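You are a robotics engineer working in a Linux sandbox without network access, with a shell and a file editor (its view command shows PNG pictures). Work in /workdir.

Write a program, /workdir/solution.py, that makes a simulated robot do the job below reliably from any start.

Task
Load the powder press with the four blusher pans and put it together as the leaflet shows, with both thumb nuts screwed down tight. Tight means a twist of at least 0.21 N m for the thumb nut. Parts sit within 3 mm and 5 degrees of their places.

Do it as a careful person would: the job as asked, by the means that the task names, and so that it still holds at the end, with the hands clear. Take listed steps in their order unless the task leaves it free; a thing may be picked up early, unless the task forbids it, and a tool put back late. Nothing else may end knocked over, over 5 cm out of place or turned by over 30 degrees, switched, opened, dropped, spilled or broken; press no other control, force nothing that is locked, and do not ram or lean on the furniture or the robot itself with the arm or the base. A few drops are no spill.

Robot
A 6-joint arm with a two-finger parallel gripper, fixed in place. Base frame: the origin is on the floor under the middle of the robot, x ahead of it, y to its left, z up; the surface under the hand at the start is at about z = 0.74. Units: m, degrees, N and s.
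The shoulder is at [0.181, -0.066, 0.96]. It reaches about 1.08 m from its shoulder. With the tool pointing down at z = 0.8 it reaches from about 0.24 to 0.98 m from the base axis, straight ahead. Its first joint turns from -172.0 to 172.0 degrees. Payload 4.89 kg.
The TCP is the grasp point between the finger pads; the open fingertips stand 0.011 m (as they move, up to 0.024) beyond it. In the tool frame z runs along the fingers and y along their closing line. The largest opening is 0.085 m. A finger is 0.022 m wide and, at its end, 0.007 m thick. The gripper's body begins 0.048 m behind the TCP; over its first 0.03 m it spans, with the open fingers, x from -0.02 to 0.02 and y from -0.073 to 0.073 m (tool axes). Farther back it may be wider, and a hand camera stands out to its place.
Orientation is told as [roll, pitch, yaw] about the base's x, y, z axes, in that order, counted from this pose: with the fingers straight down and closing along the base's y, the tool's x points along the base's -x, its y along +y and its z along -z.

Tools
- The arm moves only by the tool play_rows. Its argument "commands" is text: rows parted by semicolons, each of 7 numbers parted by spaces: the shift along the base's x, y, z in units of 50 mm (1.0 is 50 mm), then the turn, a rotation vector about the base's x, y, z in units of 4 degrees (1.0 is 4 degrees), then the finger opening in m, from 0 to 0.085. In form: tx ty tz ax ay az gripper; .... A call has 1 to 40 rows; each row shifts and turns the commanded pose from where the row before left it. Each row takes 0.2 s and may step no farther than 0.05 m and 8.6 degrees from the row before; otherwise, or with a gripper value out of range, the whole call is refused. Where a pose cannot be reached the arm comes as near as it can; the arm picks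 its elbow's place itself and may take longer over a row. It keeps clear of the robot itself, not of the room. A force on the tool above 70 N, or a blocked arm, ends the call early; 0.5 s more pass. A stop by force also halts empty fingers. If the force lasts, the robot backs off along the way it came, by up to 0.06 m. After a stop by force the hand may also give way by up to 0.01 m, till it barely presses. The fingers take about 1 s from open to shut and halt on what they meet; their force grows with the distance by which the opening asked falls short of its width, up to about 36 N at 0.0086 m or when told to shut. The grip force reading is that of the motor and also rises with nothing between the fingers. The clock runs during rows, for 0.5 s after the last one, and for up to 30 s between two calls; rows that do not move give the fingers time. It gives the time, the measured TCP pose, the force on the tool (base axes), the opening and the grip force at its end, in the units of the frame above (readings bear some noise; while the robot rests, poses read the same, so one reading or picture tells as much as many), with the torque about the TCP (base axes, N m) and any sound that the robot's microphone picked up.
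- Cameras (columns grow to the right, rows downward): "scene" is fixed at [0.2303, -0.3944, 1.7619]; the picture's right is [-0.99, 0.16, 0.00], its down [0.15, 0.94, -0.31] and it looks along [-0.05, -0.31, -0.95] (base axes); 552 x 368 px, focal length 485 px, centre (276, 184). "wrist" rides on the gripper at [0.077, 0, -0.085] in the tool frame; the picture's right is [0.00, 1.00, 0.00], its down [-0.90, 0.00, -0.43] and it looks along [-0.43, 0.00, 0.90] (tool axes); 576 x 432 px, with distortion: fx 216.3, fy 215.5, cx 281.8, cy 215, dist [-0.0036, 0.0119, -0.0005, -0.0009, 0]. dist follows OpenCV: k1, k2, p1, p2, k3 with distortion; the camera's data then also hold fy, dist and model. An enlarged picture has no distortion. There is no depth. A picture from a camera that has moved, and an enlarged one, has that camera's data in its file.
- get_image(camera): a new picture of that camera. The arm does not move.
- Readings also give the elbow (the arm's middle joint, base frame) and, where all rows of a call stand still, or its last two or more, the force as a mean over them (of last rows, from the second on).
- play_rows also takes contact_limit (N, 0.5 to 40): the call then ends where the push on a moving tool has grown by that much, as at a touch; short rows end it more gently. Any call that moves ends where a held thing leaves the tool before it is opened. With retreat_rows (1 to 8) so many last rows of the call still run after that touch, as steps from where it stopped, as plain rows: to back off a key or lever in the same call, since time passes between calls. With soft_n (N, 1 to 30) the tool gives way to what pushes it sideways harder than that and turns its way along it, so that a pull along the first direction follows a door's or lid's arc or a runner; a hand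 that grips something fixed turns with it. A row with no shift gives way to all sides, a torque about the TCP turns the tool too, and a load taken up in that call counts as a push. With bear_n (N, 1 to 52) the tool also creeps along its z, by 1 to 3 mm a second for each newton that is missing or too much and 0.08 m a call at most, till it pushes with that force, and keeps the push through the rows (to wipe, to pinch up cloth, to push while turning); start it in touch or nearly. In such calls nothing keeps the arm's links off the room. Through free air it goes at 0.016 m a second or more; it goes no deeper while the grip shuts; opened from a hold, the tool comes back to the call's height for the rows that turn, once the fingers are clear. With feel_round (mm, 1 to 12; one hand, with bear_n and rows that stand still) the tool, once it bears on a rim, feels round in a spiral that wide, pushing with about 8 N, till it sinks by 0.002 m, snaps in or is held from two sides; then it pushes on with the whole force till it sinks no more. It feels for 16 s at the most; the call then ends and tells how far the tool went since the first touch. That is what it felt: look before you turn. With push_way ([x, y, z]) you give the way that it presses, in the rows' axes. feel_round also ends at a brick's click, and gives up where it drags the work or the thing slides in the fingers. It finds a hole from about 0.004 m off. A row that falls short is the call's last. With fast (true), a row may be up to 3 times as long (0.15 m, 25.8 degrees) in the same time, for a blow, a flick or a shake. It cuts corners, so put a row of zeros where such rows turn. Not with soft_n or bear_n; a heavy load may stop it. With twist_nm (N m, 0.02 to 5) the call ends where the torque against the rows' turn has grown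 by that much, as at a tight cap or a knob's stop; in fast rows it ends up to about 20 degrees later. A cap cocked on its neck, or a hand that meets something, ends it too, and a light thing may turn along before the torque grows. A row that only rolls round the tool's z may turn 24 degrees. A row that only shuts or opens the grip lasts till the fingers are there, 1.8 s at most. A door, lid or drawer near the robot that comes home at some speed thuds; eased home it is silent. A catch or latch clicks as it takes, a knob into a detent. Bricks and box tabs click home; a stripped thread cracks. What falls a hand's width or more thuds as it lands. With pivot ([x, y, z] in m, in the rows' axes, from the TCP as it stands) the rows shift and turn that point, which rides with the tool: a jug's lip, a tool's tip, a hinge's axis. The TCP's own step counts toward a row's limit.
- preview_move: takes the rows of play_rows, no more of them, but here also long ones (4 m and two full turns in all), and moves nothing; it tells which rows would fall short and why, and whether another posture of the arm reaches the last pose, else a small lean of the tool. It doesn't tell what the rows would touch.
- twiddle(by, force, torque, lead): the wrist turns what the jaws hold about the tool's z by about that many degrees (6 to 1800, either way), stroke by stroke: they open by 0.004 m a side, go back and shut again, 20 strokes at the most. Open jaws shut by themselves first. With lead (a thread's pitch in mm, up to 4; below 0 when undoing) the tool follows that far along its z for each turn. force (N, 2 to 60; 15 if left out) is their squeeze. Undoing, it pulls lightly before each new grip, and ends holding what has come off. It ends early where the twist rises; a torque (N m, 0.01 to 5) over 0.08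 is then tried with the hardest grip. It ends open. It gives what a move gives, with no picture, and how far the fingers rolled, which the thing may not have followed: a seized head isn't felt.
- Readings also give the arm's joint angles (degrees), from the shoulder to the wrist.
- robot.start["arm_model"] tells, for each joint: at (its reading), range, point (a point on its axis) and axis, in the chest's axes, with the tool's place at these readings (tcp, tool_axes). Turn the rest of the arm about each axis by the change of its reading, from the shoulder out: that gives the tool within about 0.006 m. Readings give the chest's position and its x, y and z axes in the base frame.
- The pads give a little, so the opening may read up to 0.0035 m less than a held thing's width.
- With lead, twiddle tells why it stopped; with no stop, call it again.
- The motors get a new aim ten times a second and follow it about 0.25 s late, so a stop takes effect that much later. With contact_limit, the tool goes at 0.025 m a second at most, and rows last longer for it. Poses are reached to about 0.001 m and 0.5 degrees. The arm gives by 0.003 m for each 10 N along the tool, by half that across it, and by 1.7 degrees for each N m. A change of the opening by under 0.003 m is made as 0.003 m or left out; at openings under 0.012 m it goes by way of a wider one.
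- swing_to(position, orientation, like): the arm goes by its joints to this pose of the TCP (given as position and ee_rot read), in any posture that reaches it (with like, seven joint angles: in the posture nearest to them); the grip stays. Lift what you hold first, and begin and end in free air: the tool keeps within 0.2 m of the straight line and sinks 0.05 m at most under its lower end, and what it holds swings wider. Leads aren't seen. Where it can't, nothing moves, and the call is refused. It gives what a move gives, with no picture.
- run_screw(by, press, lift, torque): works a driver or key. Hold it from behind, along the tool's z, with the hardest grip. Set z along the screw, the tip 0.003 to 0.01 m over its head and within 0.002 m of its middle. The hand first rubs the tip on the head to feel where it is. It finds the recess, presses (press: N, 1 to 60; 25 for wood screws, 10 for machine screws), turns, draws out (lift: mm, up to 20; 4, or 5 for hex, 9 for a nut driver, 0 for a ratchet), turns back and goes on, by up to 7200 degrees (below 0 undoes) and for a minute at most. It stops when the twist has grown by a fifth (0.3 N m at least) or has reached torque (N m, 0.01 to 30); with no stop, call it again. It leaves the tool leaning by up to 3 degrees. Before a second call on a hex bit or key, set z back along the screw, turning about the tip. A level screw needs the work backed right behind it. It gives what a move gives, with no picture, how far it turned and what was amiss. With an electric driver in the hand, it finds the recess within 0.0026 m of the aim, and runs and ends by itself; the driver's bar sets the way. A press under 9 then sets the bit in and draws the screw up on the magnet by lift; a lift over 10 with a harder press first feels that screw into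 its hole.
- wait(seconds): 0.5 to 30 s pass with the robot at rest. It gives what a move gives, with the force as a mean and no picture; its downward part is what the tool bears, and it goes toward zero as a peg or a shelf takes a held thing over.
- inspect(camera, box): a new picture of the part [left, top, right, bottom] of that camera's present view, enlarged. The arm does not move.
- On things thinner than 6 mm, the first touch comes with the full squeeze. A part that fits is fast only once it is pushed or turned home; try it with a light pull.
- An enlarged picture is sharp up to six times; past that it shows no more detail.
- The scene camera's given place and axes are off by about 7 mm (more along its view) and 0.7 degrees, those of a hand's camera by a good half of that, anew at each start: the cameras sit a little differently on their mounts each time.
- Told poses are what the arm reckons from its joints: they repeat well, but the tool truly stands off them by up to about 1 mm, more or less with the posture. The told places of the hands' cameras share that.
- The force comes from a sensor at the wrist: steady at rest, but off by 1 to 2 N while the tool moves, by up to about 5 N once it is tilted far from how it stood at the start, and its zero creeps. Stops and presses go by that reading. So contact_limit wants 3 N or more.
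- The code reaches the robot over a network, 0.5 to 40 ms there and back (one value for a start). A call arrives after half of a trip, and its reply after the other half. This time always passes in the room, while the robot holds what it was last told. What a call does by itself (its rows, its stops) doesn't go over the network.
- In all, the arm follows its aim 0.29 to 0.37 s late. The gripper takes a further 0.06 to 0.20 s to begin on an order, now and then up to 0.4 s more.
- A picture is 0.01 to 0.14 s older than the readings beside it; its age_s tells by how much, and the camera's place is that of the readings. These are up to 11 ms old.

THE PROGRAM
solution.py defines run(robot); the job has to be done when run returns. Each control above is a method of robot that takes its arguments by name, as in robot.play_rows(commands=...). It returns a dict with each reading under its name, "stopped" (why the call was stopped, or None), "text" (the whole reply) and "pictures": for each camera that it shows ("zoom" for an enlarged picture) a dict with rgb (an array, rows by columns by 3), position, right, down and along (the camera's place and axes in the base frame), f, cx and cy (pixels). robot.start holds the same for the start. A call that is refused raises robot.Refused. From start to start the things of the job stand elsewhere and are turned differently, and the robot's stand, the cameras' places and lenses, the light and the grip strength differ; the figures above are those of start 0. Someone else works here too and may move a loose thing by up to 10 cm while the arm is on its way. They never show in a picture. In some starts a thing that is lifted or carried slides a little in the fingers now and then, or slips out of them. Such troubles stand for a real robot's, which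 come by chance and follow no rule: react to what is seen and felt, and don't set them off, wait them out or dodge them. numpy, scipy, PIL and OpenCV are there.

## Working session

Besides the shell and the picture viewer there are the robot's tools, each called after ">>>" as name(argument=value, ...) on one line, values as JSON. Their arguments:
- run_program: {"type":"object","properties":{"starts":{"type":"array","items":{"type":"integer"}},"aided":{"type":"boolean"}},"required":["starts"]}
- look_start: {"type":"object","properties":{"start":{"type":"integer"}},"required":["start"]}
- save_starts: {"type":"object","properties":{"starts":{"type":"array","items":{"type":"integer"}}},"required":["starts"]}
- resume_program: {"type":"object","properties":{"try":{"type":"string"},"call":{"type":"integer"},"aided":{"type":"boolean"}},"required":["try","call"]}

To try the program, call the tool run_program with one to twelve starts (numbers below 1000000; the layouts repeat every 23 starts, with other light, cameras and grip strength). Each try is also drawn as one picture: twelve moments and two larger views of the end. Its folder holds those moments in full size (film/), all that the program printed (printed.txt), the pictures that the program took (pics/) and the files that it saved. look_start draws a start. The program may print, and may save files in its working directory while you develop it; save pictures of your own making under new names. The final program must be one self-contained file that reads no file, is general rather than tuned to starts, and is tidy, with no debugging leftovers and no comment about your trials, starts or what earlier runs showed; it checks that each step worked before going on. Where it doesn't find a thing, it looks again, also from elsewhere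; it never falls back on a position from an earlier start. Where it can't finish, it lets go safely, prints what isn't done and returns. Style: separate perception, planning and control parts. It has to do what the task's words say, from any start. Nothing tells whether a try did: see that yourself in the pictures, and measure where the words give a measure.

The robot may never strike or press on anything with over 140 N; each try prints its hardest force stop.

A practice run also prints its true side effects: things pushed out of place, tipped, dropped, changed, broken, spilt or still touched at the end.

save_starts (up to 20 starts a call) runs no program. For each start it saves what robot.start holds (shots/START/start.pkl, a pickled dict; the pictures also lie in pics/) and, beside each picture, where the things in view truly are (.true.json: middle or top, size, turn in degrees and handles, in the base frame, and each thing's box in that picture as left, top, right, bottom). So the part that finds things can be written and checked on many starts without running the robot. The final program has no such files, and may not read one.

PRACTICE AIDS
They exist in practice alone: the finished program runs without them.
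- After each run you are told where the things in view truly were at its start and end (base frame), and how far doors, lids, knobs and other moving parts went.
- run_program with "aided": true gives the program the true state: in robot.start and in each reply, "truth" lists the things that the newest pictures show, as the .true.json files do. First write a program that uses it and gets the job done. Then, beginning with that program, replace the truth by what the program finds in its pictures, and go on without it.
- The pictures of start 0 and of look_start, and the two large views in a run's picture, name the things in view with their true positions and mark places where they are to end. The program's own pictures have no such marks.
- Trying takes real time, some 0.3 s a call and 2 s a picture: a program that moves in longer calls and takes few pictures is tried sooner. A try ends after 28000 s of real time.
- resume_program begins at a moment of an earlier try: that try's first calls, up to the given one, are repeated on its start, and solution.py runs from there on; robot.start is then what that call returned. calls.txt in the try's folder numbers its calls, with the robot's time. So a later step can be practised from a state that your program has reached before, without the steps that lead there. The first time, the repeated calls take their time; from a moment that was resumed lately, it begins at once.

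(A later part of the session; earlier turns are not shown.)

```bash
cd /workdir; cut -c1-230 runs/020_start69/log.txt | sed -n 1,110p
```

```text
    0/   0  get_bearings
    6/  19   calibrate_camera
   28/  40    travel -> no way to [ -48.95 -853.29  847.51] [-129.87    0.    -18.  ]
   37/  49   calibrate_camera -> <guide plate [ -44.6  -807.04  764.68] tilt 0.2 yaw -0.0 s 0.71 err [ 0.4  -0.04 -0.32] -0.0> mount [ 76.68   2.65 -88.84]
   37/  49  get_bearings -> 
                <press base [ 180.29 -706.72  756.47] tilt 0.2 yaw -0.1 s 0.58 err [ 0.29  0.28 -0.53] -0.1>
                <nest plate [ 405.39 -807.03  760.33] tilt 0.4 yaw -0.0 s 0.71 err [ 0.39 -0.03 -0.67] -0.0>
                <guide plate [ -44.68 -806.62  764.82] tilt 0.7 yaw 0.0 s 0.71 err [ 0.32  0.38 -0.18] 0.0>
                <pressure bar [ 180.3  -841.77  764.64] tilt 0.6 yaw -0.1 s 0.72 err [ 0.3   0.23 -0.36] -0.1>
                <blusher pan [ 481.35 -732.53  761.93] tilt 0.1 yaw -0.0 s 0.73 err [ 1.35 -0.53 -2.07]>
                <blusher pan [ 324.86 -732.41  763.07] tilt 0.1 yaw 0.0 s 0.71 err [ 0.86 -0.41 -0.93]>
                <blusher pan [ 376.73 -732.49  762.39] tilt 2.1 yaw 0.0 s 0.69 err [ 0.73 -0.49 -1.61]>
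                <blusher pan [ 428.43 -732.67  762.38] tilt 0.7 yaw 0.0 s 0.65 err [ 0.43 -0.67 -1.62]>
                <punch [-135.16 -570.77  755.55] tilt 0.8 yaw 0.0 s 0.63 err [0.84 0.23 0.55]>
                <punch [  75.68 -615.7   764.43] tilt 0.3 yaw 0.0 s 0.63 err [0.68 0.3  0.43]>
                <punch [ -15.32 -731.49  764.35] tilt 0.3 yaw 0.0 s 0.60 err [0.68 0.51 0.35]>
                <punch [  36.49 -731.57  764.11] tilt 0.1 yaw 0.0 s 0.58 err [0.49 0.43 0.11]>
                <stop sleeve [  -2.58 -612.85  758.84] tilt 0.2 yaw 0.0 s 0.65 err [ 0.42  0.15 -0.16]>
                <stop sleeve [ 555.96 -800.71  749.03] tilt 89.7 yaw 166.7 s 0.58 err [-0.04  0.29  0.03]>
                <thick washer [ 388.57 -657.    762.26] tilt 0.1 yaw -0.0 s 0.71 err [ 0.57  0.   -0.74]>
                <thick washer [ -27.58 -656.74  762.65] tilt 0.3 yaw 0.0 s 0.70 err [ 0.42  0.26 -0.35]>
                <thumb nut [  16.43 -683.79  757.76] tilt 1.4 yaw -0.0 s 0.72>
                <thumb nut [ 308.07 -635.06  758.12] tilt 1.0 yaw -0.0 s 0.72>
   37/  49  steady_base False
   70/  52   refind -> True <press base [ 180.55 -706.72  756.37] tilt 0.0 yaw -0.0 s 0.79 err [ 0.55  0.28 -0.63] -0.0>
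   72/  58   press_in -> <press base [ 180.33 -706.87  756.39] tilt 0.0 yaw -0.0 s 0.00 err [ 0.33  0.13 -0.61] -0.0>
   72/  58   inspect_seat -> None None press <press base [ 180.33 -706.87  756.39] tilt 0.0 yaw -0.0 s 0.00 err [ 0.33  0.13 -0.61] -0.0>
   72/  58  === STEP 0 nest plate  wall 132 cpu 62
   72/  58  take <nest plate [ 405.39 -807.03  760.33] tilt 0.4 yaw -0.0 s 0.71 err [ 0.39 -0.03 -0.67] -0.0> (0, 0, 10)
   72/  59   choose_grip -> Grip([ 405.43 -807.14  778.13] [-0.    0.1   0.36] rest False open 66 cost 0.0)
   79/  62   refind -> True <nest plate [ 405.42 -806.75  760.31] tilt 0.0 yaw -0.1 s 0.78 err [ 0.42  0.25 -0.69] -0.1>
   79/  63   choose_grip -> Grip([ 405.42 -806.75  778.11] [-0.06  0.    0.  ] rest False open 66 cost 0.0)
   80/  66   refind -> True <nest plate [ 405.38 -806.77  760.3 ] tilt 0.0 yaw -0.1 s 0.78 err [ 0.38  0.23 -0.7 ] -0.1>
   85/  69   creep -> touched False miss [-0.28 -0.23 -0.4 ] F [ 0.1 -0.2  0.7]
   88/  73   check_hand -> in hand [-0.09  0.03 17.1 ] swing 0.2 w 52.0 <nest plate [ 405.55 -807.3   785.8 ] tilt 0.1 yaw -0.1 s 0.69 err [ 0.55 -0.3  -0.2 ] -0.1>
   88/  73  insert (0, 0, 10)
   91/  77   press_in -> <press base [ 180.33 -707.07  756.38] tilt 0.0 yaw 0.0 s 0.00 err [ 0.33 -0.07 -0.62] 0.0>
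   93/  80   check_hand -> in hand [-0.05  0.06 17.2 ] swing 0.1 w 52.0 <nest plate [ 179.91 -707.37  845.3 ] tilt 0.1 yaw -0.1 s 0.70 err [-0.09  0.63 -0.7 ] -0.1>
   98/  82   creep -> touched True miss [-0.05 -0.08  3.37] F [ 0.1 -0.3  0.3]
  102/  84  finish nest plate (0, 0, 10)
  106/  91   press_in -> <press base [ 180.29 -707.07  756.47] tilt 0.0 yaw -0.0 s 0.00 err [ 0.29 -0.07 -0.53] -0.0>
  106/  91   inspect_seat -> <nest plate [ 180.56 -707.37  766.41] tilt 0.8 yaw -0.2 s 0.75 err [ 0.56 -0.37 -0.59] -0.2> [ 0.13 -0.15  0.  ] press <press base [ 180.43 -707.22  756.4 ] tilt 0.0 yaw -0.1 s 0.00 err [ 0.43 -0.22 -0
  106/  91  finish -> True
  106/  91  === STEP 1 blusher pan  wall 172 cpu 63
  106/  91  take <blusher pan [ 324.86 -732.41  763.07] tilt 0.1 yaw 0.0 s 0.71 err [ 0.86 -0.41 -0.93]> (-54.0, 0, 10.25)
  106/  92   choose_grip -> Grip([ 324.9  -732.43  784.7 ] [-180.     -0.08   -0.03] rest False open 40 cost 0.0)
  112/  95   refind -> True <blusher pan [ 324.36 -731.97  763.33] tilt 0.0 yaw -0.0 s 0.90 err [ 0.36  0.03 -0.67]>
  112/  96   choose_grip -> Grip([ 324.36 -731.97  784.96] [180.  -0.   0.] rest False open 40 cost 0.0)
  115/  99   refind -> True <blusher pan [ 324.35 -731.81  762.96] tilt 0.0 yaw 0.0 s 0.78 err [ 0.35  0.19 -1.04]>
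  120/ 102   creep -> touched False miss [-0.25  0.11 -0.09] F [0.1 0.  0.1]
  124/ 106   check_hand -> in hand [-0.42 -0.02 22.68] swing 0.9 w 26.0 <blusher pan [ 324.12 -731.89  786.92] tilt 0.8 yaw 0.0 s 0.69 err [ 0.12  0.11 -2.08]>
  124/ 106  insert (-54.0, 0, 10.25)
  128/ 111   check_hand -> in hand [-0.7  -0.04 23.04] swing 1.3 w 26.0 <blusher pan [ 125.88 -706.94  784.25] tilt 0.6 yaw -0.3 s 0.67 err [-0.12  0.06 -1.75]>
  128/ 112   press_in -> <press base [ 180.34 -707.07  756.68] tilt 0.0 yaw -0.1 s 0.00 err [ 0.34 -0.07 -0.32] -0.1>
  131/ 114   creep -> touched True miss [0.18 0.12 2.36] F [ 0.  -0.2  1.2]
  134/ 116  finish blusher pan (-54.0, 0, 10.25)
  138/ 124   press_in -> <press base [ 180.54 -706.96  756.29] tilt 0.0 yaw -0.1 s 0.00 err [ 0.54  0.04 -0.71] -0.1>
  138/ 124   inspect_seat -> <blusher pan [ 126.64 -707.14  768.55] tilt 2.6 yaw -0.1 s 0.63 err [ 0.64 -0.14  0.55]> [ 0.1  -0.24  2.01] press <press base [ 180.54 -706.96  756.29] tilt 0.0 yaw -0.1 s 0.00 err [ 0.54  0.04 -0.71]
  138/ 124   centre_and_lower <blusher pan [ 126.64 -707.14  768.55] tilt 2.6 yaw -0.1 s 0.63 err [ 0.64 -0.14  0.55]> (-54.0, 0, 10.25) 0
  138/ 124    straddle <blusher pan [ 126.64 -707.14  768.55] tilt 2.6 yaw -0.1 s 0.63 err [ 0.64 -0.14  0.55]> (-54.0, 0, 10.25) 0 36.2
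  141/ 125     !! TROUBLE in straddle Trouble('the arm finds no way to the blusher pan on the press')
  141/ 125  free_hand
  142/ 127  === STEP 1 blusher pan AGAIN wall 198 cpu 65
  150/ 146  finish blusher pan (-54.0, 0, 10.25)
  159/ 153   press_in -> <press base [ 180.5  -707.07  756.42] tilt 0.0 yaw -0.1 s 0.00 err [ 0.5  -0.07 -0.58] -0.1>
  159/ 153   inspect_seat -> <blusher pan [ 126.23 -707.19  767.67] tilt 0.9 yaw -0.1 s 0.68 err [ 0.23 -0.19 -0.33]> [-0.22 -0.2   0.93] press <press base [ 180.46 -707.08  756.49] tilt 0.0 yaw -0.1 s 0.00 err [ 0.46 -0.08 -0.51]
  159/ 153  finish -> True
  159/ 153  finish blusher pan (-18.0, 0, 10.25)
  162/ 160   press_in -> <press base [ 180.13 -707.26  756.43] tilt 0.0 yaw -0.1 s 0.00 err [ 0.13 -0.26 -0.57] -0.1>
  162/ 160   inspect_seat -> None None press <press base [ 180.13 -707.26  756.43] tilt 0.0 yaw -0.1 s 0.00 err [ 0.13 -0.26 -0.57] -0.1>
  162/ 160  finish -> False
  162/ 160  finish blusher pan (18.0, 0, 10.25)
  166/ 167   press_in -> <press base [ 180.16 -706.92  756.53] tilt 0.0 yaw -0.1 s 0.00 err [ 0.16  0.08 -0.47] -0.1>
  166/ 167   inspect_seat -> None None press <press base [ 180.16 -706.92  756.53] tilt 0.0 yaw -0.1 s 0.00 err [ 0.16  0.08 -0.47] -0.1>
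  166/ 167  finish -> False
  166/ 167  finish blusher pan (54.0, 0, 10.25)
  169/ 174   press_in -> <press base [ 180.48 -707.08  756.3 ] tilt 0.0 yaw -0.1 s 0.00 err [ 0.48 -0.08 -0.7 ] -0.1>
  169/ 174   inspect_seat -> None None press <press base [ 180.48 -707.08  756.3 ] tilt 0.0 yaw -0.1 s 0.00 err [ 0.48 -0.08 -0.7 ] -0.1>
  169/ 174  finish -> False
  169/ 174  search blusher pan
  175/ 192  search -> 
                <press base [ 180.48 -707.08  756.3 ] tilt 0.0 yaw -0.1 s 0.79 err [ 0.48 -0.08 -0.7 ] -0.1>
                <guide plate [ -45.14 -807.    764.34] tilt 0.5 yaw -0.0 s 0.72 err [-0.14  0.   -0.66] -0.0>
                <pressure bar [ 180.2  -842.2   764.18] tilt 0.5 yaw -0.1 s 0.75 err [ 0.2  -0.2  -0.82] -0.1>
                <blusher pan [ 376.93 -732.53  761.88] tilt 2.2 yaw 0.0 s 0.67 err [ 0.93 -0.53 -2.12]>
                <blusher pan [ 479.07 -731.93  763.65] tilt 0.3 yaw 0.0 s 0.65 err [-0.93  0.07 -0.35]>
                <blusher pan [ 427.52 -732.32  763.08] tilt 1.0 yaw 0.0 s 0.63 err [-0.48 -0.32 -0.92]>
                <punch [  75.35 -615.74  763.85] tilt 0.4 yaw -0.0 s 0.65 err [ 0.35  0.26 -0.15]>
                <punch [-135.93 -570.49  754.68] tilt 0.8 yaw 0.0 s 0.63 err [ 0.07  0.51 -0.32]>
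                <punch [ -15.92 -731.86  763.69] tilt 0.6 yaw -0.0 s 0.62 err [ 0.08  0.14 -0.31]>
                <punch [  17.48 -756.04  763.64] tilt 0.4 yaw -0.0 s 0.61 err [ 0.48 -0.04 -0.36]>
                <stop sleeve [  -3.   -612.86  758.31] tilt 0.4 yaw -0.0 s 0.69 err [ 0.    0.14 -0.69]>
                <stop sleeve [ 556.89 -801.3   748.  ] tilt 90.0 yaw 81.0 s 0.58 err [ 0.89 -0.3  -1.  ]>
                <thick washer [ -28.13 -656.9   762.01] tilt 0.1 yaw 0.0 s 0.73 err [-0.13  0.1  -0.99]>
                <thick washer [ 388.81 -657.13  761.71] tilt 0.0 yaw -0.0 s 0.72 err [ 0.81 -0.13 -1.29]>
                <thumb nut [  15.95 -684.    757.14] tilt 1.2 yaw -0.0 s 0.76>
                <thumb nut [ 308.1  -635.07  757.75] tilt 0.9 yaw -0.0 s 0.74>
  175/ 192  === STEP 2 blusher pan  wall 283 cpu 120
  175/ 192  take <blusher pan [ 376.93 -732.53  761.88] tilt 2.2 yaw 0.0 s 0.67 err [ 0.93 -0.53 -2.12]> (-18.0, 0, 10.25)
  175/ 193   choose_grip -> Grip([ 377.65 -732.98  783.49] [-180.     -1.9    -1.19] rest False open 40 cost 0.0)
  208/ 196   refind -> True <blusher pan [ 376.47 -731.92  763.32] tilt 0.0 yaw -0.0 s 0.90 err [ 0.47  0.08 -0.68]>
  208/ 197   choose_grip -> Grip([ 376.47 -731.92  784.95] [180.   0.   0.] rest False open 40 cost 0.0)
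  210/ 200   refind -> True <blusher pan [ 376.46 -731.89  763.19] tilt 0.0 yaw -0.0 s 0.86 err [ 0.46  0.11 -0.81]>
  215/ 203   creep -> touched False miss [-0.16  0.09 -0.22] F [-0.4  0.1  0.8]
  218/ 207   check_hand -> in hand [-0.27 -0.01 22.57] swing 0.8 w 26.0 <blusher pan [ 375.97 -732.07  787.03] tilt 0.7 yaw -0.0 s 0.69 err [-0.03 -0.07 -1.97]>
  218/ 207  insert (-18.0, 0, 10.25)
  222/ 212   check_hand -> in hand [-0.69 -0.02 23.12] swing 1.4 w 26.0 <blusher pan [ 162.23 -706.52  784.37] tilt 0.6 yaw -0.4 s 0.67 err [-0.77  0.48 -1.63]>
  222/ 213   press_in -> <press base [ 180.47 -707.16  756.96] tilt 0.0 yaw -0.1 s 0.00 err [ 0.47 -0.16 -0.04] -0.1>
  225/ 215   creep -> touched True miss [-0.02  0.17  2.32] F [-0.1  0.6  1.3]
  228/ 217  finish blusher pan (-18.0, 0, 10.25)
```

```bash
cd /workdir && awk '/STEP 12/{p=1} p' runs/020_start70/log.txt | cut -c1-230 | head -70
```

```text
  629/ 639  === STEP 12 pressure bar  wall 766 cpu 144
  629/ 639  take <pressure bar [ 327.95 -842.65  764.06] tilt 0.7 yaw -0.1 s 0.66 err [-2.05 -0.65 -0.94] -0.1> (0, 0, 50)
  629/ 640   choose_grip -> Grip([ 328.03 -842.88  785.05] [-0.1   0.24  0.63] rest False open 40 cost 0.0)
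  632/ 643   refind -> True <pressure bar [ 329.13 -842.11  764.94] tilt 0.0 yaw -0.1 s 0.64 err [-0.87 -0.11 -0.06] -0.1>
  632/ 644   choose_grip -> Grip([ 329.13 -842.11  785.94] [-0.1  0.   0. ] rest False open 40 cost 0.0)
  633/ 647   refind -> True <pressure bar [ 329.06 -842.32  765.22] tilt 0.0 yaw -0.1 s 0.65 err [-0.94 -0.32  0.22] -0.1>
  638/ 650   creep -> touched False miss [ 0.14 -0.18 -0.32] F [ 0.3 -0.4  0.1]
  641/ 654   check_hand -> in hand [-0.13 -0.19 21.64] swing 0.4 w 25.9 <pressure bar [ 329.43 -842.43  789.16] tilt 0.3 yaw -0.2 s 0.79 err [-0.57 -0.43 -0.84] -0.2>
  641/ 654  insert (0, 0, 50)
  643/ 658   press_in -> <press base [ 328.65 -707.93  757.46] tilt 0.0 yaw -0.1 s 0.00 err [-1.35 -0.93  0.46] -0.1>
  645/ 661   check_hand -> in hand [-0.18 -0.27 21.15] swing 0.2 w 25.9 <pressure bar [ 329.01 -707.27  850.44] tilt 0.3 yaw -0.3 s 0.66 err [-0.99 -0.27  0.44] -0.3>
  649/ 663   creep -> touched False miss [ 0.09 -0.29  2.47] F [-0.1  0.2  2. ]
  652/ 665  finish pressure bar (0, 0, 50)
  657/ 672   press_in -> <press base [ 328.65 -707.31  756.79] tilt 0.0 yaw -0.1 s 0.00 err [-1.35 -0.31 -0.21] -0.1>
  657/ 672   inspect_seat -> <pressure bar [ 328.63 -707.15  807.8 ] tilt 1.2 yaw -0.0 s 0.73 err [-1.37 -0.15  0.8 ] -0.0> [-0.02  0.15  1.01] press <press base [ 328.65 -707.31  756.79] tilt 0.0 yaw -0.1 s 0.00 err [-1.35 -0.31 
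  657/ 672   press_level <pressure bar [ 328.63 -707.15  807.8 ] tilt 1.2 yaw -0.0 s 0.73 err [-1.37 -0.15  0.8 ] -0.0> (0, 0, 50)
  657/ 672    straddle <pressure bar [ 328.63 -707.15  807.8 ] tilt 1.2 yaw -0.0 s 0.73 err [-1.37 -0.15  0.8 ] -0.0> (0, 0, 50) 0 6.0 -58 1.0050792971170495
  664/ 676     creep -> touched False miss [ 0.55 -0.6   0.31] F [ 0.  -0.4  0.8]
  672/ 685   press_in -> <press base [ 328.66 -707.19  756.84] tilt 0.0 yaw -0.1 s 0.00 err [-1.34 -0.19 -0.16] -0.1>
  672/ 685   inspect_seat -> <pressure bar [ 328.49 -707.09  807.96] tilt 0.9 yaw -0.0 s 0.72 err [-1.51 -0.09  0.96] -0.0> [-0.18  0.1   1.12] press <press base [ 328.66 -707.19  756.84] tilt 0.0 yaw -0.1 s 0.00 err [-1.34 -0.19 
  672/ 685   press_level <pressure bar [ 328.49 -707.09  807.96] tilt 0.9 yaw -0.0 s 0.72 err [-1.51 -0.09  0.96] -0.0> (0, 0, 50)
  672/ 685    straddle <pressure bar [ 328.49 -707.09  807.96] tilt 0.9 yaw -0.0 s 0.72 err [-1.51 -0.09  0.96] -0.0> (0, 0, 50) 0 6.0 -58 1.1191128644977653
  679/ 689     creep -> touched False miss [ 0.44 -0.22  0.46] F [-0.4  0.2  0.9]
  687/ 698   press_in -> <press base [ 328.63 -707.34  756.54] tilt 0.0 yaw -0.1 s 0.00 err [-1.37 -0.34 -0.46] -0.1>
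  687/ 698   inspect_seat -> <pressure bar [ 328.48 -707.06  807.69] tilt 1.1 yaw -0.0 s 0.73 err [-1.52 -0.06  0.69] -0.0> [-0.15  0.28  1.15] press <press base [ 328.63 -707.34  756.54] tilt 0.0 yaw -0.1 s 0.00 err [-1.37 -0.34 
  687/ 698   press_level <pressure bar [ 328.48 -707.06  807.69] tilt 1.1 yaw -0.0 s 0.73 err [-1.52 -0.06  0.69] -0.0> (0, 0, 50)
  687/ 698    straddle <pressure bar [ 328.48 -707.06  807.69] tilt 1.1 yaw -0.0 s 0.73 err [-1.52 -0.06  0.69] -0.0> (0, 0, 50) 0 6.0 -58 1.1486567329463924
  694/ 702     creep -> touched False miss [ 0.27 -0.07  0.66] F [-0.1  0.   1.4]
  703/ 711   press_in -> <press base [ 328.74 -707.3   756.77] tilt 0.0 yaw -0.1 s 0.00 err [-1.26 -0.3  -0.23] -0.1>
  703/ 711   inspect_seat -> <pressure bar [ 328.58 -707.16  807.98] tilt 1.0 yaw -0.0 s 0.72 err [-1.42 -0.16  0.98] -0.0> [-0.16  0.14  1.21] press <press base [ 328.74 -707.3   756.77] tilt 0.0 yaw -0.1 s 0.00 err [-1.26 -0.3  
  703/ 711   press_level <pressure bar [ 328.58 -707.16  807.98] tilt 1.0 yaw -0.0 s 0.72 err [-1.42 -0.16  0.98] -0.0> (0, 0, 50)
  703/ 711    straddle <pressure bar [ 328.58 -707.16  807.98] tilt 1.0 yaw -0.0 s 0.72 err [-1.42 -0.16  0.98] -0.0> (0, 0, 50) 0 6.0 -58 1.2050065055129835
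  710/ 715     creep -> touched False miss [-0.54 -0.29  0.53] F [ 0.1 -0.2  1.5]
  713/ 717  finish -> False
  713/ 717  !! TROUBLE Trouble('the pressure bar is not in its seat')
  713/ 717  free_hand
  714/ 719  === STEP 12 pressure bar AGAIN wall 894 cpu 149
  722/ 738  finish pressure bar (0, 0, 50)
  734/ 744   press_in -> <press base [ 328.63 -707.3   756.71] tilt 0.0 yaw -0.1 s 0.00 err [-1.37 -0.3  -0.29] -0.1>
  734/ 744   inspect_seat -> <pressure bar [ 328.65 -707.25  807.79] tilt 1.1 yaw -0.1 s 0.73 err [-1.35 -0.25  0.79] -0.1> [0.02 0.05 1.08] press <press base [ 328.63 -707.3   756.71] tilt 0.0 yaw -0.1 s 0.00 err [-1.37 -0.3  -0.
  734/ 744   press_level <pressure bar [ 328.65 -707.25  807.79] tilt 1.1 yaw -0.1 s 0.73 err [-1.35 -0.25  0.79] -0.1> (0, 0, 50)
  734/ 744    straddle <pressure bar [ 328.65 -707.25  807.79] tilt 1.1 yaw -0.1 s 0.73 err [-1.35 -0.25  0.79] -0.1> (0, 0, 50) 0 6.0 -58 1.0797351595529108
  741/ 748     creep -> touched False miss [-0.33 -0.8   0.49] F [0.2 0.  0.5]
  749/ 757   press_in -> <press base [ 328.76 -707.22  756.68] tilt 0.0 yaw -0.1 s 0.00 err [-1.24 -0.22 -0.32] -0.1>
  749/ 757   inspect_seat -> <pressure bar [ 328.72 -707.18  807.78] tilt 1.1 yaw -0.0 s 0.72 err [-1.28 -0.18  0.78] -0.0> [-0.04  0.04  1.1 ] press <press base [ 328.76 -707.22  756.68] tilt 0.0 yaw -0.1 s 0.00 err [-1.24 -0.22 
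  749/ 757   press_level <pressure bar [ 328.72 -707.18  807.78] tilt 1.1 yaw -0.0 s 0.72 err [-1.28 -0.18  0.78] -0.0> (0, 0, 50)
  749/ 757    straddle <pressure bar [ 328.72 -707.18  807.78] tilt 1.1 yaw -0.0 s 0.72 err [-1.28 -0.18  0.78] -0.0> (0, 0, 50) 0 6.0 -58 1.0957748032126347
  755/ 761     creep -> touched False miss [ 0.14 -0.68  0.62] F [ 0.8 -0.1  0.1]
  763/ 770   press_in -> <press base [ 328.8  -707.3   756.66] tilt 0.0 yaw -0.1 s 0.00 err [-1.2  -0.3  -0.34] -0.1>
  763/ 770   inspect_seat -> <pressure bar [ 328.68 -707.41  807.74] tilt 0.9 yaw -0.1 s 0.71 err [-1.32 -0.41  0.74] -0.1> [-0.12 -0.11  1.08] press <press base [ 328.8  -707.3   756.66] tilt 0.0 yaw -0.1 s 0.00 err [-1.2  -0.3  
  763/ 770   press_level <pressure bar [ 328.68 -707.41  807.74] tilt 0.9 yaw -0.1 s 0.71 err [-1.32 -0.41  0.74] -0.1> (0, 0, 50)
  763/ 770    straddle <pressure bar [ 328.68 -707.41  807.74] tilt 0.9 yaw -0.1 s 0.71 err [-1.32 -0.41  0.74] -0.1> (0, 0, 50) 0 6.0 -58 1.0756988202880393
  770/ 774     creep -> touched False miss [ 0.5  -0.7   0.64] F [ 0.4 -0.2  0.6]
  778/ 783   press_in -> <press base [ 328.7  -707.38  756.78] tilt 0.0 yaw -0.1 s 0.00 err [-1.3  -0.38 -0.22] -0.1>
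  778/ 783   inspect_seat -> <pressure bar [ 328.66 -707.54  807.86] tilt 1.0 yaw -0.1 s 0.73 err [-1.34 -0.54  0.86] -0.1> [-0.04 -0.16  1.08] press <press base [ 328.7  -707.38  756.78] tilt 0.0 yaw -0.1 s 0.00 err [-1.3  -0.38 
  778/ 783   press_level <pressure bar [ 328.66 -707.54  807.86] tilt 1.0 yaw -0.1 s 0.73 err [-1.34 -0.54  0.86] -0.1> (0, 0, 50)
  778/ 783    straddle <pressure bar [ 328.66 -707.54  807.86] tilt 1.0 yaw -0.1 s 0.73 err [-1.34 -0.54  0.86] -0.1> (0, 0, 50) 0 6.0 -58 1.0845019048900895
  784/ 787     creep -> touched False miss [-0.3  -0.34  0.52] F [0.2 0.4 1.7]
  787/ 789  finish -> False
  787/ 789  search pressure bar
  871/ 853   !! TROUBLE in search NotFound('no pressure bar was found')
  871/ 853  free_hand
  903/ 855  === STEP 12 pressure bar AGAIN wall 1354 cpu 431
  907/ 873  finish pressure bar (0, 0, 50)
  918/ 879   press_in -> <press base [ 328.68 -707.4   756.77] tilt 0.0 yaw -0.1 s 0.00 err [-1.32 -0.4  -0.23] -0.1>
  918/ 879   inspect_seat -> <pressure bar [ 328.62 -707.6   807.72] tilt 0.9 yaw -0.1 s 0.72 err [-1.38 -0.6   0.72] -0.1> [-0.07 -0.2   0.95] press <press base [ 328.68 -707.4   756.77] tilt 0.0 yaw -0.1 s 0.00 err [-1.32 -0.4  
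  918/ 879   press_level <pressure bar [ 328.62 -707.6   807.72] tilt 0.9 yaw -0.1 s 0.72 err [-1.38 -0.6   0.72] -0.1> (0, 0, 50)
  918/ 879    straddle <pressure bar [ 328.62 -707.6   807.72] tilt 0.9 yaw -0.1 s 0.72 err [-1.38 -0.6   0.72] -0.1> (0, 0, 50) 0 6.0 -58 0.9524109464257435
  924/ 883     creep -> touched False miss [ 0.21 -0.3   0.43] F [0.3 0.2 0.1]
  932/ 892   press_in -> <press base [ 328.57 -707.26  756.77] tilt 0.0 yaw -0.1 s 0.00 err [-1.43 -0.26 -0.23] -0.1>
```

```bash
cd /workdir && grep -h "calibrate_camera ->" runs/020_*/log.txt; for s in 69 70 74; do echo "-- $s"; grep -E "inspect_seat ->" runs/020_start$s/log.txt | grep -v None | sed -E 's/.*-> <([a-z ]+) \[.*\] tilt ([0-9.]+) yaw .* s ([0-9.]+) err [^>]*> (\[[^]]*\]).*/\1 tilt \2 s \3 \4/' | head -24 | paste - - ; done; grep -h -E "##|preview:" runs/020_*/log.txt | cut -c1-260 | head -30
```

```text
   37/  49   calibrate_camera -> <guide plate [ -44.6  -807.04  764.68] tilt 0.2 yaw -0.0 s 0.71 err [ 0.4  -0.04 -0.32] -0.0> mount [ 76.68   2.65 -88.84]
   37/  49   calibrate_camera -> <guide plate [ 103.8  -806.89  764.78] tilt 0.3 yaw -0.1 s 0.44 err [-1.2   0.11 -0.22] -0.1> mount [ 79.16  -1.72 -84.07]
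   33/  46   calibrate_camera -> <guide plate [ -94.15 -807.11  765.1 ] tilt 0.1 yaw 0.1 s 0.53 err [ 0.85 -0.11  0.1 ] 0.1> mount [ 74.     0.79 -80.09]
-- 69
nest plate tilt 0.8 s 0.75 [ 0.13 -0.15  0.  ]	blusher pan tilt 2.6 s 0.63 [ 0.1  -0.24  2.01]
blusher pan tilt 0.9 s 0.68 [-0.22 -0.2   0.93]	blusher pan tilt 1.4 s 0.67 [-0.52 -0.58  0.81]
blusher pan tilt 1.0 s 0.74 [-0.05  0.01  0.86]	blusher pan tilt 1.7 s 0.68 [0.08 0.13 0.31]
guide plate tilt 0.4 s 0.71 [ 0.11 -0.27 -0.08]	punch tilt 1.1 s 0.62 [ 0.31 -0.3   0.62]
punch tilt 1.6 s 0.64 [ 0.83 -0.11  3.35]	punch tilt 1.6 s 0.64 [0.8  0.03 3.36]
punch tilt 1.7 s 0.64 [ 0.83 -0.05  2.99]	punch tilt 2.3 s 0.67 [ 0.33 -0.04  0.69]
punch tilt 2.2 s 0.67 [-0.43  0.14  0.26]	punch tilt 1.0 s 0.66 [ 0.4  -0.26  0.92]
stop sleeve tilt 0.5 s 0.74 [-0.07 -0.03 -0.4 ]	stop sleeve tilt 0.4 s 0.77 [-0.17 -0.14  0.58]
pressure bar tilt 0.4 s 0.67 [ 0.2  -0.08  0.56]	thick washer tilt 2.9 s 0.78 [ 0.17 -0.15 -0.46]
thick washer tilt 2.7 s 0.74 [ 0.49 -0.51 -0.35]	 1001/ 803   inspect_seat -> <thumb nut [  92.56 -706.85  825.01] tilt 1.0 yaw -0.1 s 0.70> [-0.02  0.02 -0.19] press <press base [ 180.59 -707.09  756.2 ] tilt 0.0 yaw -0.1 s 0.00 err [ 0.59 -0.09 -0.8 ] -0.1>
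 1232/ 860   inspect_seat -> <thumb nut [ 268.37 -707.34  825.53] tilt 0.9 yaw -0.1 s 0.71> [-0.07  0.03 -0.08] press <press base [ 180.44 -707.27  756.61] tilt 0.0 yaw -0.1 s 0.00 err [ 0.44 -0.27 -0.39] -0.1>	 1236/ 867   inspect_seat -> <thumb nut [  92.61 -706.75  825.04] tilt 0.9 yaw -0.2 s 0.73> [ 0.1   0.04 -0.17] press <press base [ 180.51 -707.1   756.21] tilt 0.0 yaw -0.2 s 0.00 err [ 0.51 -0.1  -0.79] -0.2>
 1264/ 882   inspect_seat -> <thumb nut [ 268.42 -707.33  825.43] tilt 0.8 yaw -0.1 s 0.69> [-0.04  0.01 -0.07] press <press base [ 180.45 -707.25  756.5 ] tilt 0.0 yaw -0.1 s 0.00 err [ 0.45 -0.25 -0.5 ] -0.1>	
-- 70
nest plate tilt 0.9 s 0.68 [ 0.01 -0.02 -0.12]	blusher pan tilt 2.2 s 0.59 [1.29 0.72 2.07]
blusher pan tilt 0.5 s 0.63 [0.77 0.08 0.99]	blusher pan tilt 0.6 s 0.59 [0.28 0.09 2.73]
blusher pan tilt 2.0 s 0.60 [-0.09  0.69  3.47]	blusher pan tilt 0.7 s 0.64 [-0.43 -0.    1.2 ]
blusher pan tilt 0.6 s 0.65 [1.15 0.01 1.3 ]	blusher pan tilt 0.2 s 0.59 [0.13 0.78 2.49]
blusher pan tilt 0.6 s 0.60 [ 0.62 -0.1   0.79]	guide plate tilt 0.2 s 0.64 [ 0.05 -0.16 -0.08]
punch tilt 0.7 s 0.63 [0.49 0.06 1.9 ]	punch tilt 1.8 s 0.62 [ 0.88 -0.6   1.33]
punch tilt 1.7 s 0.63 [-0.76 -0.29  3.38]	punch tilt 2.1 s 0.66 [-0.3  -0.53  1.75]
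punch tilt 0.7 s 0.60 [-0.13 -0.13  0.34]	stop sleeve tilt 0.9 s 0.69 [-0.1  -0.14  0.37]
stop sleeve tilt 0.8 s 0.72 [-0.03  0.24 -0.44]	pressure bar tilt 1.2 s 0.73 [-0.02  0.15  1.01]
pressure bar tilt 0.9 s 0.72 [-0.18  0.1   1.12]	pressure bar tilt 1.1 s 0.73 [-0.15  0.28  1.15]
pressure bar tilt 1.0 s 0.72 [-0.16  0.14  1.21]	pressure bar tilt 1.1 s 0.73 [0.02 0.05 1.08]
pressure bar tilt 1.1 s 0.72 [-0.04  0.04  1.1 ]	pressure bar tilt 0.9 s 0.71 [-0.12 -0.11  1.08]
-- 74
nest plate tilt 1.2 s 0.68 [ 0.09 -0.14 -0.23]	blusher pan tilt 0.7 s 0.59 [0.69 0.66 3.37]
blusher pan tilt 2.9 s 0.60 [ 0.45 -0.07 -0.11]	blusher pan tilt 1.2 s 0.60 [ 0.09 -0.7   0.18]
blusher pan tilt 1.4 s 0.59 [-0.57  0.71  4.41]	blusher pan tilt 1.7 s 0.62 [0.01 0.52 0.59]
blusher pan tilt 0.5 s 0.59 [-0.69  0.04  3.68]	blusher pan tilt 3.5 s 0.61 [-0.52  0.67  0.02]
guide plate tilt 0.2 s 0.67 [ 0.12 -0.08 -0.07]	punch tilt 0.8 s 0.63 [0.14 0.04 0.81]
punch tilt 2.3 s 0.66 [0.52 0.09 0.82]	punch tilt 1.7 s 0.71 [-0.48 -0.02  1.6 ]
punch tilt 0.6 s 0.65 [ 0.39 -0.27  1.01]	stop sleeve tilt 0.9 s 0.70 [-0.3  -0.07 -0.23]
stop sleeve tilt 0.6 s 0.67 [-0.17 -0.36  0.22]	pressure bar tilt 0.9 s 0.67 [ 0.1  -0.11  1.52]
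pressure bar tilt 0.6 s 0.72 [ 0.15 -0.07  0.65]	thick washer tilt 2.6 s 0.73 [ 0.14 -0.41 -0.63]
thick washer tilt 3.8 s 0.67 [-0.07 -0.09 -0.23]	  929/ 751   inspect_seat -> <thumb nut [  35.91 -729.86  825.69] tilt 0.9 yaw 14.9 s 0.71> [0.11 0.04 0.09] press <press base [ 120.85 -707.32  756.6 ] tilt 0.0 yaw 14.9 s 0.00 err [ 0.85 -0.32 -0.4 ] -0.1>
 1158/ 820   inspect_seat -> <thumb nut [ 205.89 -684.6   825.81] tilt 0.9 yaw 14.8 s 0.72> [-0.16  0.11  0.02] press <press base [ 121.02 -707.38  756.8 ] tilt 0.0 yaw 14.9 s 0.00 err [ 1.02 -0.38 -0.2 ] -0.1>	 1161/ 827   inspect_seat -> <thumb nut [  35.89 -729.78  825.18] tilt 0.7 yaw 14.9 s 0.71> [ 0.03  0.04 -0.39] press <press base [ 120.92 -707.26  756.57] tilt 0.0 yaw 14.9 s 0.00 err [ 0.92 -0.26 -0.43] -0.1>
 1189/ 842   inspect_seat -> <thumb nut [ 206.09 -684.64  825.57] tilt 0.9 yaw 14.9 s 0.69> [-0.11  0.04  0.04] press <press base [ 121.17 -707.34  756.53] tilt 0.0 yaw 14.9 s 0.00 err [ 1.17 -0.34 -0.47] -0.1>	
```

```bash
cd /workdir && awk '/STEP 15/{p=1} p' runs/020_start74/log.txt | cut -c1-220 | grep -v -E "refind|choose_grip|press_in"
```

```text
  683/ 698  === STEP 15 thumb nut  wall 810 cpu 95
  683/ 698  take <thumb nut [ -24.26 -652.18  758.16] tilt 0.9 yaw -0.0 s 0.71> (-88.0, 0, 69)
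  696/ 709   creep -> touched False miss [-0.05  0.49  0.26] F [ 0.4  0.2 -0.3]
  699/ 713   check_hand -> in hand [-0.91  0.2  19.72] swing 0.6 w 30.8 <thumb nut [ -25.29 -652.42  782.97] tilt 0.7 yaw 0.0 s 0.73>
  699/ 713  insert (-88.0, 0, 69)
  702/ 717   check_hand -> in hand [-0.95  0.21 19.81] swing 0.5 w 30.8 <thumb nut [  35.9  -729.89  852.9 ] tilt 0.3 yaw -0.1 s 0.70>
  705/ 720   creep -> touched True miss [-1.08 -0.3   1.57] F [-0.9 -0.4  0.1]
  705/ 720  screw_down (-88.0, 0, 69)
  745/ 721   twist -> (480, 0.3) False z 850.4 | t: 744.9 position: [0.0359, -0.7298, 0.8504] ee_rot: [-0.1, -1.2, -104.4] contact_force: [0.1, 0.1, -0.3] mean force: [-0.01, 0.05, -0.14] torque: [-0
  790/ 725   twist -> (480, 0.3) False z 850.1 | t: 790.1 position: [0.0359, -0.7293, 0.8501] ee_rot: [0.6, -0.3, -105.5] contact_force: [-0.6, 0.0, 0.5] mean force: [-0.62, 0.04, 0.41] torque: [-0.0
  835/ 729   twist -> (480, 0.3) False z 848.9 | t: 834.9 position: [0.0359, -0.7301, 0.8489] ee_rot: [-0.4, -0.3, -105.0] contact_force: [0.4, 0.7, 0.3] mean force: [0.34, 0.8, 0.31] torque: [-0.11,
  879/ 733   twist -> (480, 0.3) False z 846.3 | t: 879.4 position: [0.0361, -0.7299, 0.8463] ee_rot: [-0.6, -0.3, -104.7] contact_force: [-0.4, -0.5, -0.3] mean force: [-0.29, -0.28, -0.31] torque: 
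  910/ 737   twist -> (480, 0.3) True z 844.6 | t: 910.3 position: [0.0361, -0.7297, 0.8446] ee_rot: [-0.4, -0.3, 170.5] contact_force: [-0.8, 0.3, -0.3] mean force: [-0.63, 0.35, -0.21] torque: [-0
  921/ 741   twist -> (60, 0.42) False z 845.5 | t: 920.7 position: [0.036, -0.729, 0.8455] ee_rot: [0.1, 0.3, 134.7] contact_force: [-0.2, 0.6, -0.4] mean force: [0.03, 0.26, -0.28] torque: [-0.08, 
  924/ 743  finish thumb nut (-88.0, 0, 69)
  929/ 751   inspect_seat -> <thumb nut [  35.91 -729.86  825.69] tilt 0.9 yaw 14.9 s 0.71> [0.11 0.04 0.09] press <press base [ 120.85 -707.32  756.6 ] tilt 0.0 yaw 14.9 s 0.00 err [ 0.85 -0.32 -0.4 ] -0.1>
  929/ 751  finish -> True
  929/ 751  === STEP 16 thumb nut  wall 1335 cpu 98
  929/ 751  take <thumb nut [ 277.87 -668.68  757.42] tilt 1.5 yaw -0.0 s 0.73> (88.0, 0, 69)
  943/ 762   creep -> touched False miss [ 0.15 -0.52  0.36] F [-0.5 -0.7  1. ]
  946/ 766   check_hand -> in hand [-0.4   0.13 20.2 ] swing 1.1 w 31.1 <thumb nut [ 278.36 -668.9   782.5 ] tilt 1.1 yaw -0.0 s 0.73>
  946/ 766  insert (88.0, 0, 69)
  948/ 770   check_hand -> in hand [-0.5   0.16 20.31] swing 0.9 w 31.1 <thumb nut [ 205.32 -684.92  852.9 ] tilt 0.3 yaw 0.0 s 0.73>
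  951/ 773   creep -> touched True miss [ 0.34 -0.32  6.14] F [-0.7  0.2 -0.2]
  952/ 775   check_hand -> in hand [-0.49  0.16 20.17] swing 0.4 w 31.1 <thumb nut [ 206.41 -684.86  853.44] tilt 0.9 yaw -0.2 s 0.73>
  953/ 778   check_hand -> in hand [-0.49  0.17 20.15] swing 0.4 w 31.1 <thumb nut [ 205.69 -685.23  853.15] tilt 0.5 yaw -0.2 s 0.73>
  956/ 781   creep -> touched True miss [ 0.04 -0.15  6.31] F [-0.9  0.  -0.2]
  957/ 783   check_hand -> in hand [-1.06  0.12 20.21] swing 0.5 w 31.1 <thumb nut [ 206.84 -684.85  852.99] tilt 0.5 yaw -0.2 s 0.72>
  958/ 786   check_hand -> in hand [-1.14  0.15 20.31] swing 0.6 w 31.1 <thumb nut [ 205.15 -684.8   852.48] tilt 0.2 yaw -0.3 s 0.73>
  961/ 789   creep -> touched True miss [0.15 0.34 2.08] F [ 0.1 -0.1 -0.1]
  961/ 789  screw_down (88.0, 0, 69)
  992/ 790   twist -> (480, 0.3) False z 851.1 | t: 992.1 position: [0.2062, -0.6847, 0.8511] ee_rot: [-0.9, -0.8, -105.6] contact_force: [-0.5, -0.1, -0.6] mean force: [-0.37, -0.14, -0.65] torque: 
 1029/ 794   twist -> (480, 0.3) False z 849.0 | t: 1028.9 position: [0.206, -0.6846, 0.849] ee_rot: [0.1, 0.4, -104.8] contact_force: [-0.7, 0.5, -0.3] mean force: [-0.71, 0.63, -0.35] torque: [-0.0
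 1065/ 798   twist -> (480, 0.3) False z 847.9 | t: 1065.0 position: [0.2058, -0.6847, 0.8479] ee_rot: [0.0, 0.0, -105.1] contact_force: [-0.6, 0.4, 0.1] mean force: [-0.83, 0.34, -0.02] torque: [-0.
 1102/ 802   twist -> (480, 0.3) False z 845.6 | t: 1101.6 position: [0.2055, -0.6855, 0.8456] ee_rot: [0.1, -0.4, -105.6] contact_force: [0.2, 0.6, -0.2] mean force: [0.09, 0.67, -0.2] torque: [-0.0
 1134/ 806   twist -> (480, 0.3) True z 844.7 | t: 1133.8 position: [0.206, -0.6852, 0.8447] ee_rot: [-0.1, 0.3, -76.2] contact_force: [-0.8, -0.1, -0.4] mean force: [-0.81, -0.1, -0.44] torque: [0.
 1150/ 810   twist -> (60, 0.42) True z 845.0 | t: 1150.3 position: [0.2061, -0.6847, 0.845] ee_rot: [0.0, 0.1, 12.6] contact_force: [-0.3, 0.3, -0.2] mean force: [-0.56, 0.52, -0.31] torque: [-0.06
 1153/ 812  finish thumb nut (88.0, 0, 69)
 1158/ 820   inspect_seat -> <thumb nut [ 205.89 -684.6   825.81] tilt 0.9 yaw 14.8 s 0.72> [-0.16  0.11  0.02] press <press base [ 121.02 -707.38  756.8 ] tilt 0.0 yaw 14.9 s 0.00 err [ 1.02 -0.38 -0.2 ] -0.1>
 1158/ 820  finish -> True
 1158/ 820  check_nuts False
 1161/ 827   inspect_seat -> <thumb nut [  35.89 -729.78  825.18] tilt 0.7 yaw 14.9 s 0.71> [ 0.03  0.04 -0.39] press <press base [ 120.92 -707.26  756.57] tilt 0.0 yaw 14.9 s 0.00 err [ 0.92 -0.26 -0.43] -0.1>
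 1161/ 827   straddle <thumb nut [  35.86 -729.82  825.57] tilt 0.0 yaw 14.9 s 0.00> (-88.0, 0, 69) 0 48.0
 1168/ 831    creep -> touched False miss [ 0.14 -0.08  0.19] F [-0.1 -0.5 -0.3]
 1181/ 832   twist -> (120, 0.3) True z 842.7 | t: 1180.6 position: [0.0361, -0.7297, 0.8427] ee_rot: [0.0, 0.1, 14.1] contact_force: [-0.3, 0.5, -0.3] mean force: [-0.36, 0.41, -0.3] torque: [-0.09
 1189/ 842   inspect_seat -> <thumb nut [ 206.09 -684.64  825.57] tilt 0.9 yaw 14.9 s 0.69> [-0.11  0.04  0.04] press <press base [ 121.17 -707.34  756.53] tilt 0.0 yaw 14.9 s 0.00 err [ 1.17 -0.34 -0.47] -0.1>
 1189/ 842   straddle <thumb nut [ 206.2  -684.68  825.53] tilt 0.0 yaw 14.9 s 0.00> (88.0, 0, 69) 0 48.0
 1195/ 846    creep -> touched False miss [ 0.2   0.68 -0.46] F [0.1 0.2 0.2]
 1209/ 847   twist -> (120, 0.3) True z 842.7 | t: 1208.6 position: [0.2062, -0.6844, 0.8427] ee_rot: [0.0, 0.1, 13.8] contact_force: [-0.9, 0.4, -0.5] mean force: [-0.96, 0.37, -0.29] torque: [-0.0
The press is put together and both thumb nuts are tight.
 1211/ 849  leave
 1211/ 849   free_hand
 1212/ 851   let_down_here
wall 1863.086392402649 1214.2
```

```bash
cd /workdir && ls runs/020_start74 runs/020_start74/film | head -30; grep -n twiddle runs/020_start74/calls.txt | cut -c1-300 | sed -n 4,14p; grep -h "twist ->" runs/020_start69/log.txt | cut -c1-60
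```

```text
runs/020_start74:
calls.txt
film
film.png
log.txt
pics
printed.txt
shots.pkl
solution.py
state.pkl

runs/020_start74/film:
00_0s.png
01_32s.png
02_94s.png
03_135s.png
04_193s.png
05_271s.png
06_375s.png
07_515s.png
08_745s.png
09_879s.png
10_1065s.png
11_1214s.png
733:733 879.4 s twiddle
737:737 910.3 s twiddle
741:741 920.7 s twiddle
790:790 992.1 s twiddle
794:794 1028.9 s twiddle
798:798 1065.0 s twiddle
802:802 1101.6 s twiddle
806:806 1133.8 s twiddle
810:810 1150.3 s twiddle
832:832 1180.6 s twiddle
847:847 1208.6 s twiddle
  799/ 773   twist -> (480, 0.3) False z 851.6 | t: 799.4 po
  845/ 777   twist -> (480, 0.3) False z 848.5 | t: 845.0 po
  890/ 781   twist -> (480, 0.3) False z 847.5 | t: 890.5 po
  936/ 785   twist -> (480, 0.3) False z 845.6 | t: 935.5 po
  976/ 789   twist -> (480, 0.3) True z 844.7 | t: 976.1 pos
  993/ 793   twist -> (60, 0.42) True z 844.9 | t: 993.3 pos
 1060/ 830   twist -> (480, 0.3) False z 850.0 | t: 1060.5 p
 1098/ 834   twist -> (480, 0.3) False z 848.4 | t: 1098.2 p
 1136/ 838   twist -> (480, 0.3) False z 847.0 | t: 1136.0 p
 1175/ 842   twist -> (480, 0.3) False z 845.3 | t: 1174.6 p
 1207/ 846   twist -> (480, 0.3) True z 844.6 | t: 1207.4 po
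 1225/ 850   twist -> (60, 0.42) True z 844.7 | t: 1224.8 po
 1256/ 872   twist -> (120, 0.3) True z 842.2 | t: 1255.9 po
 1284/ 887   twist -> (120, 0.3) True z 842.6 | t: 1284.1 po
```

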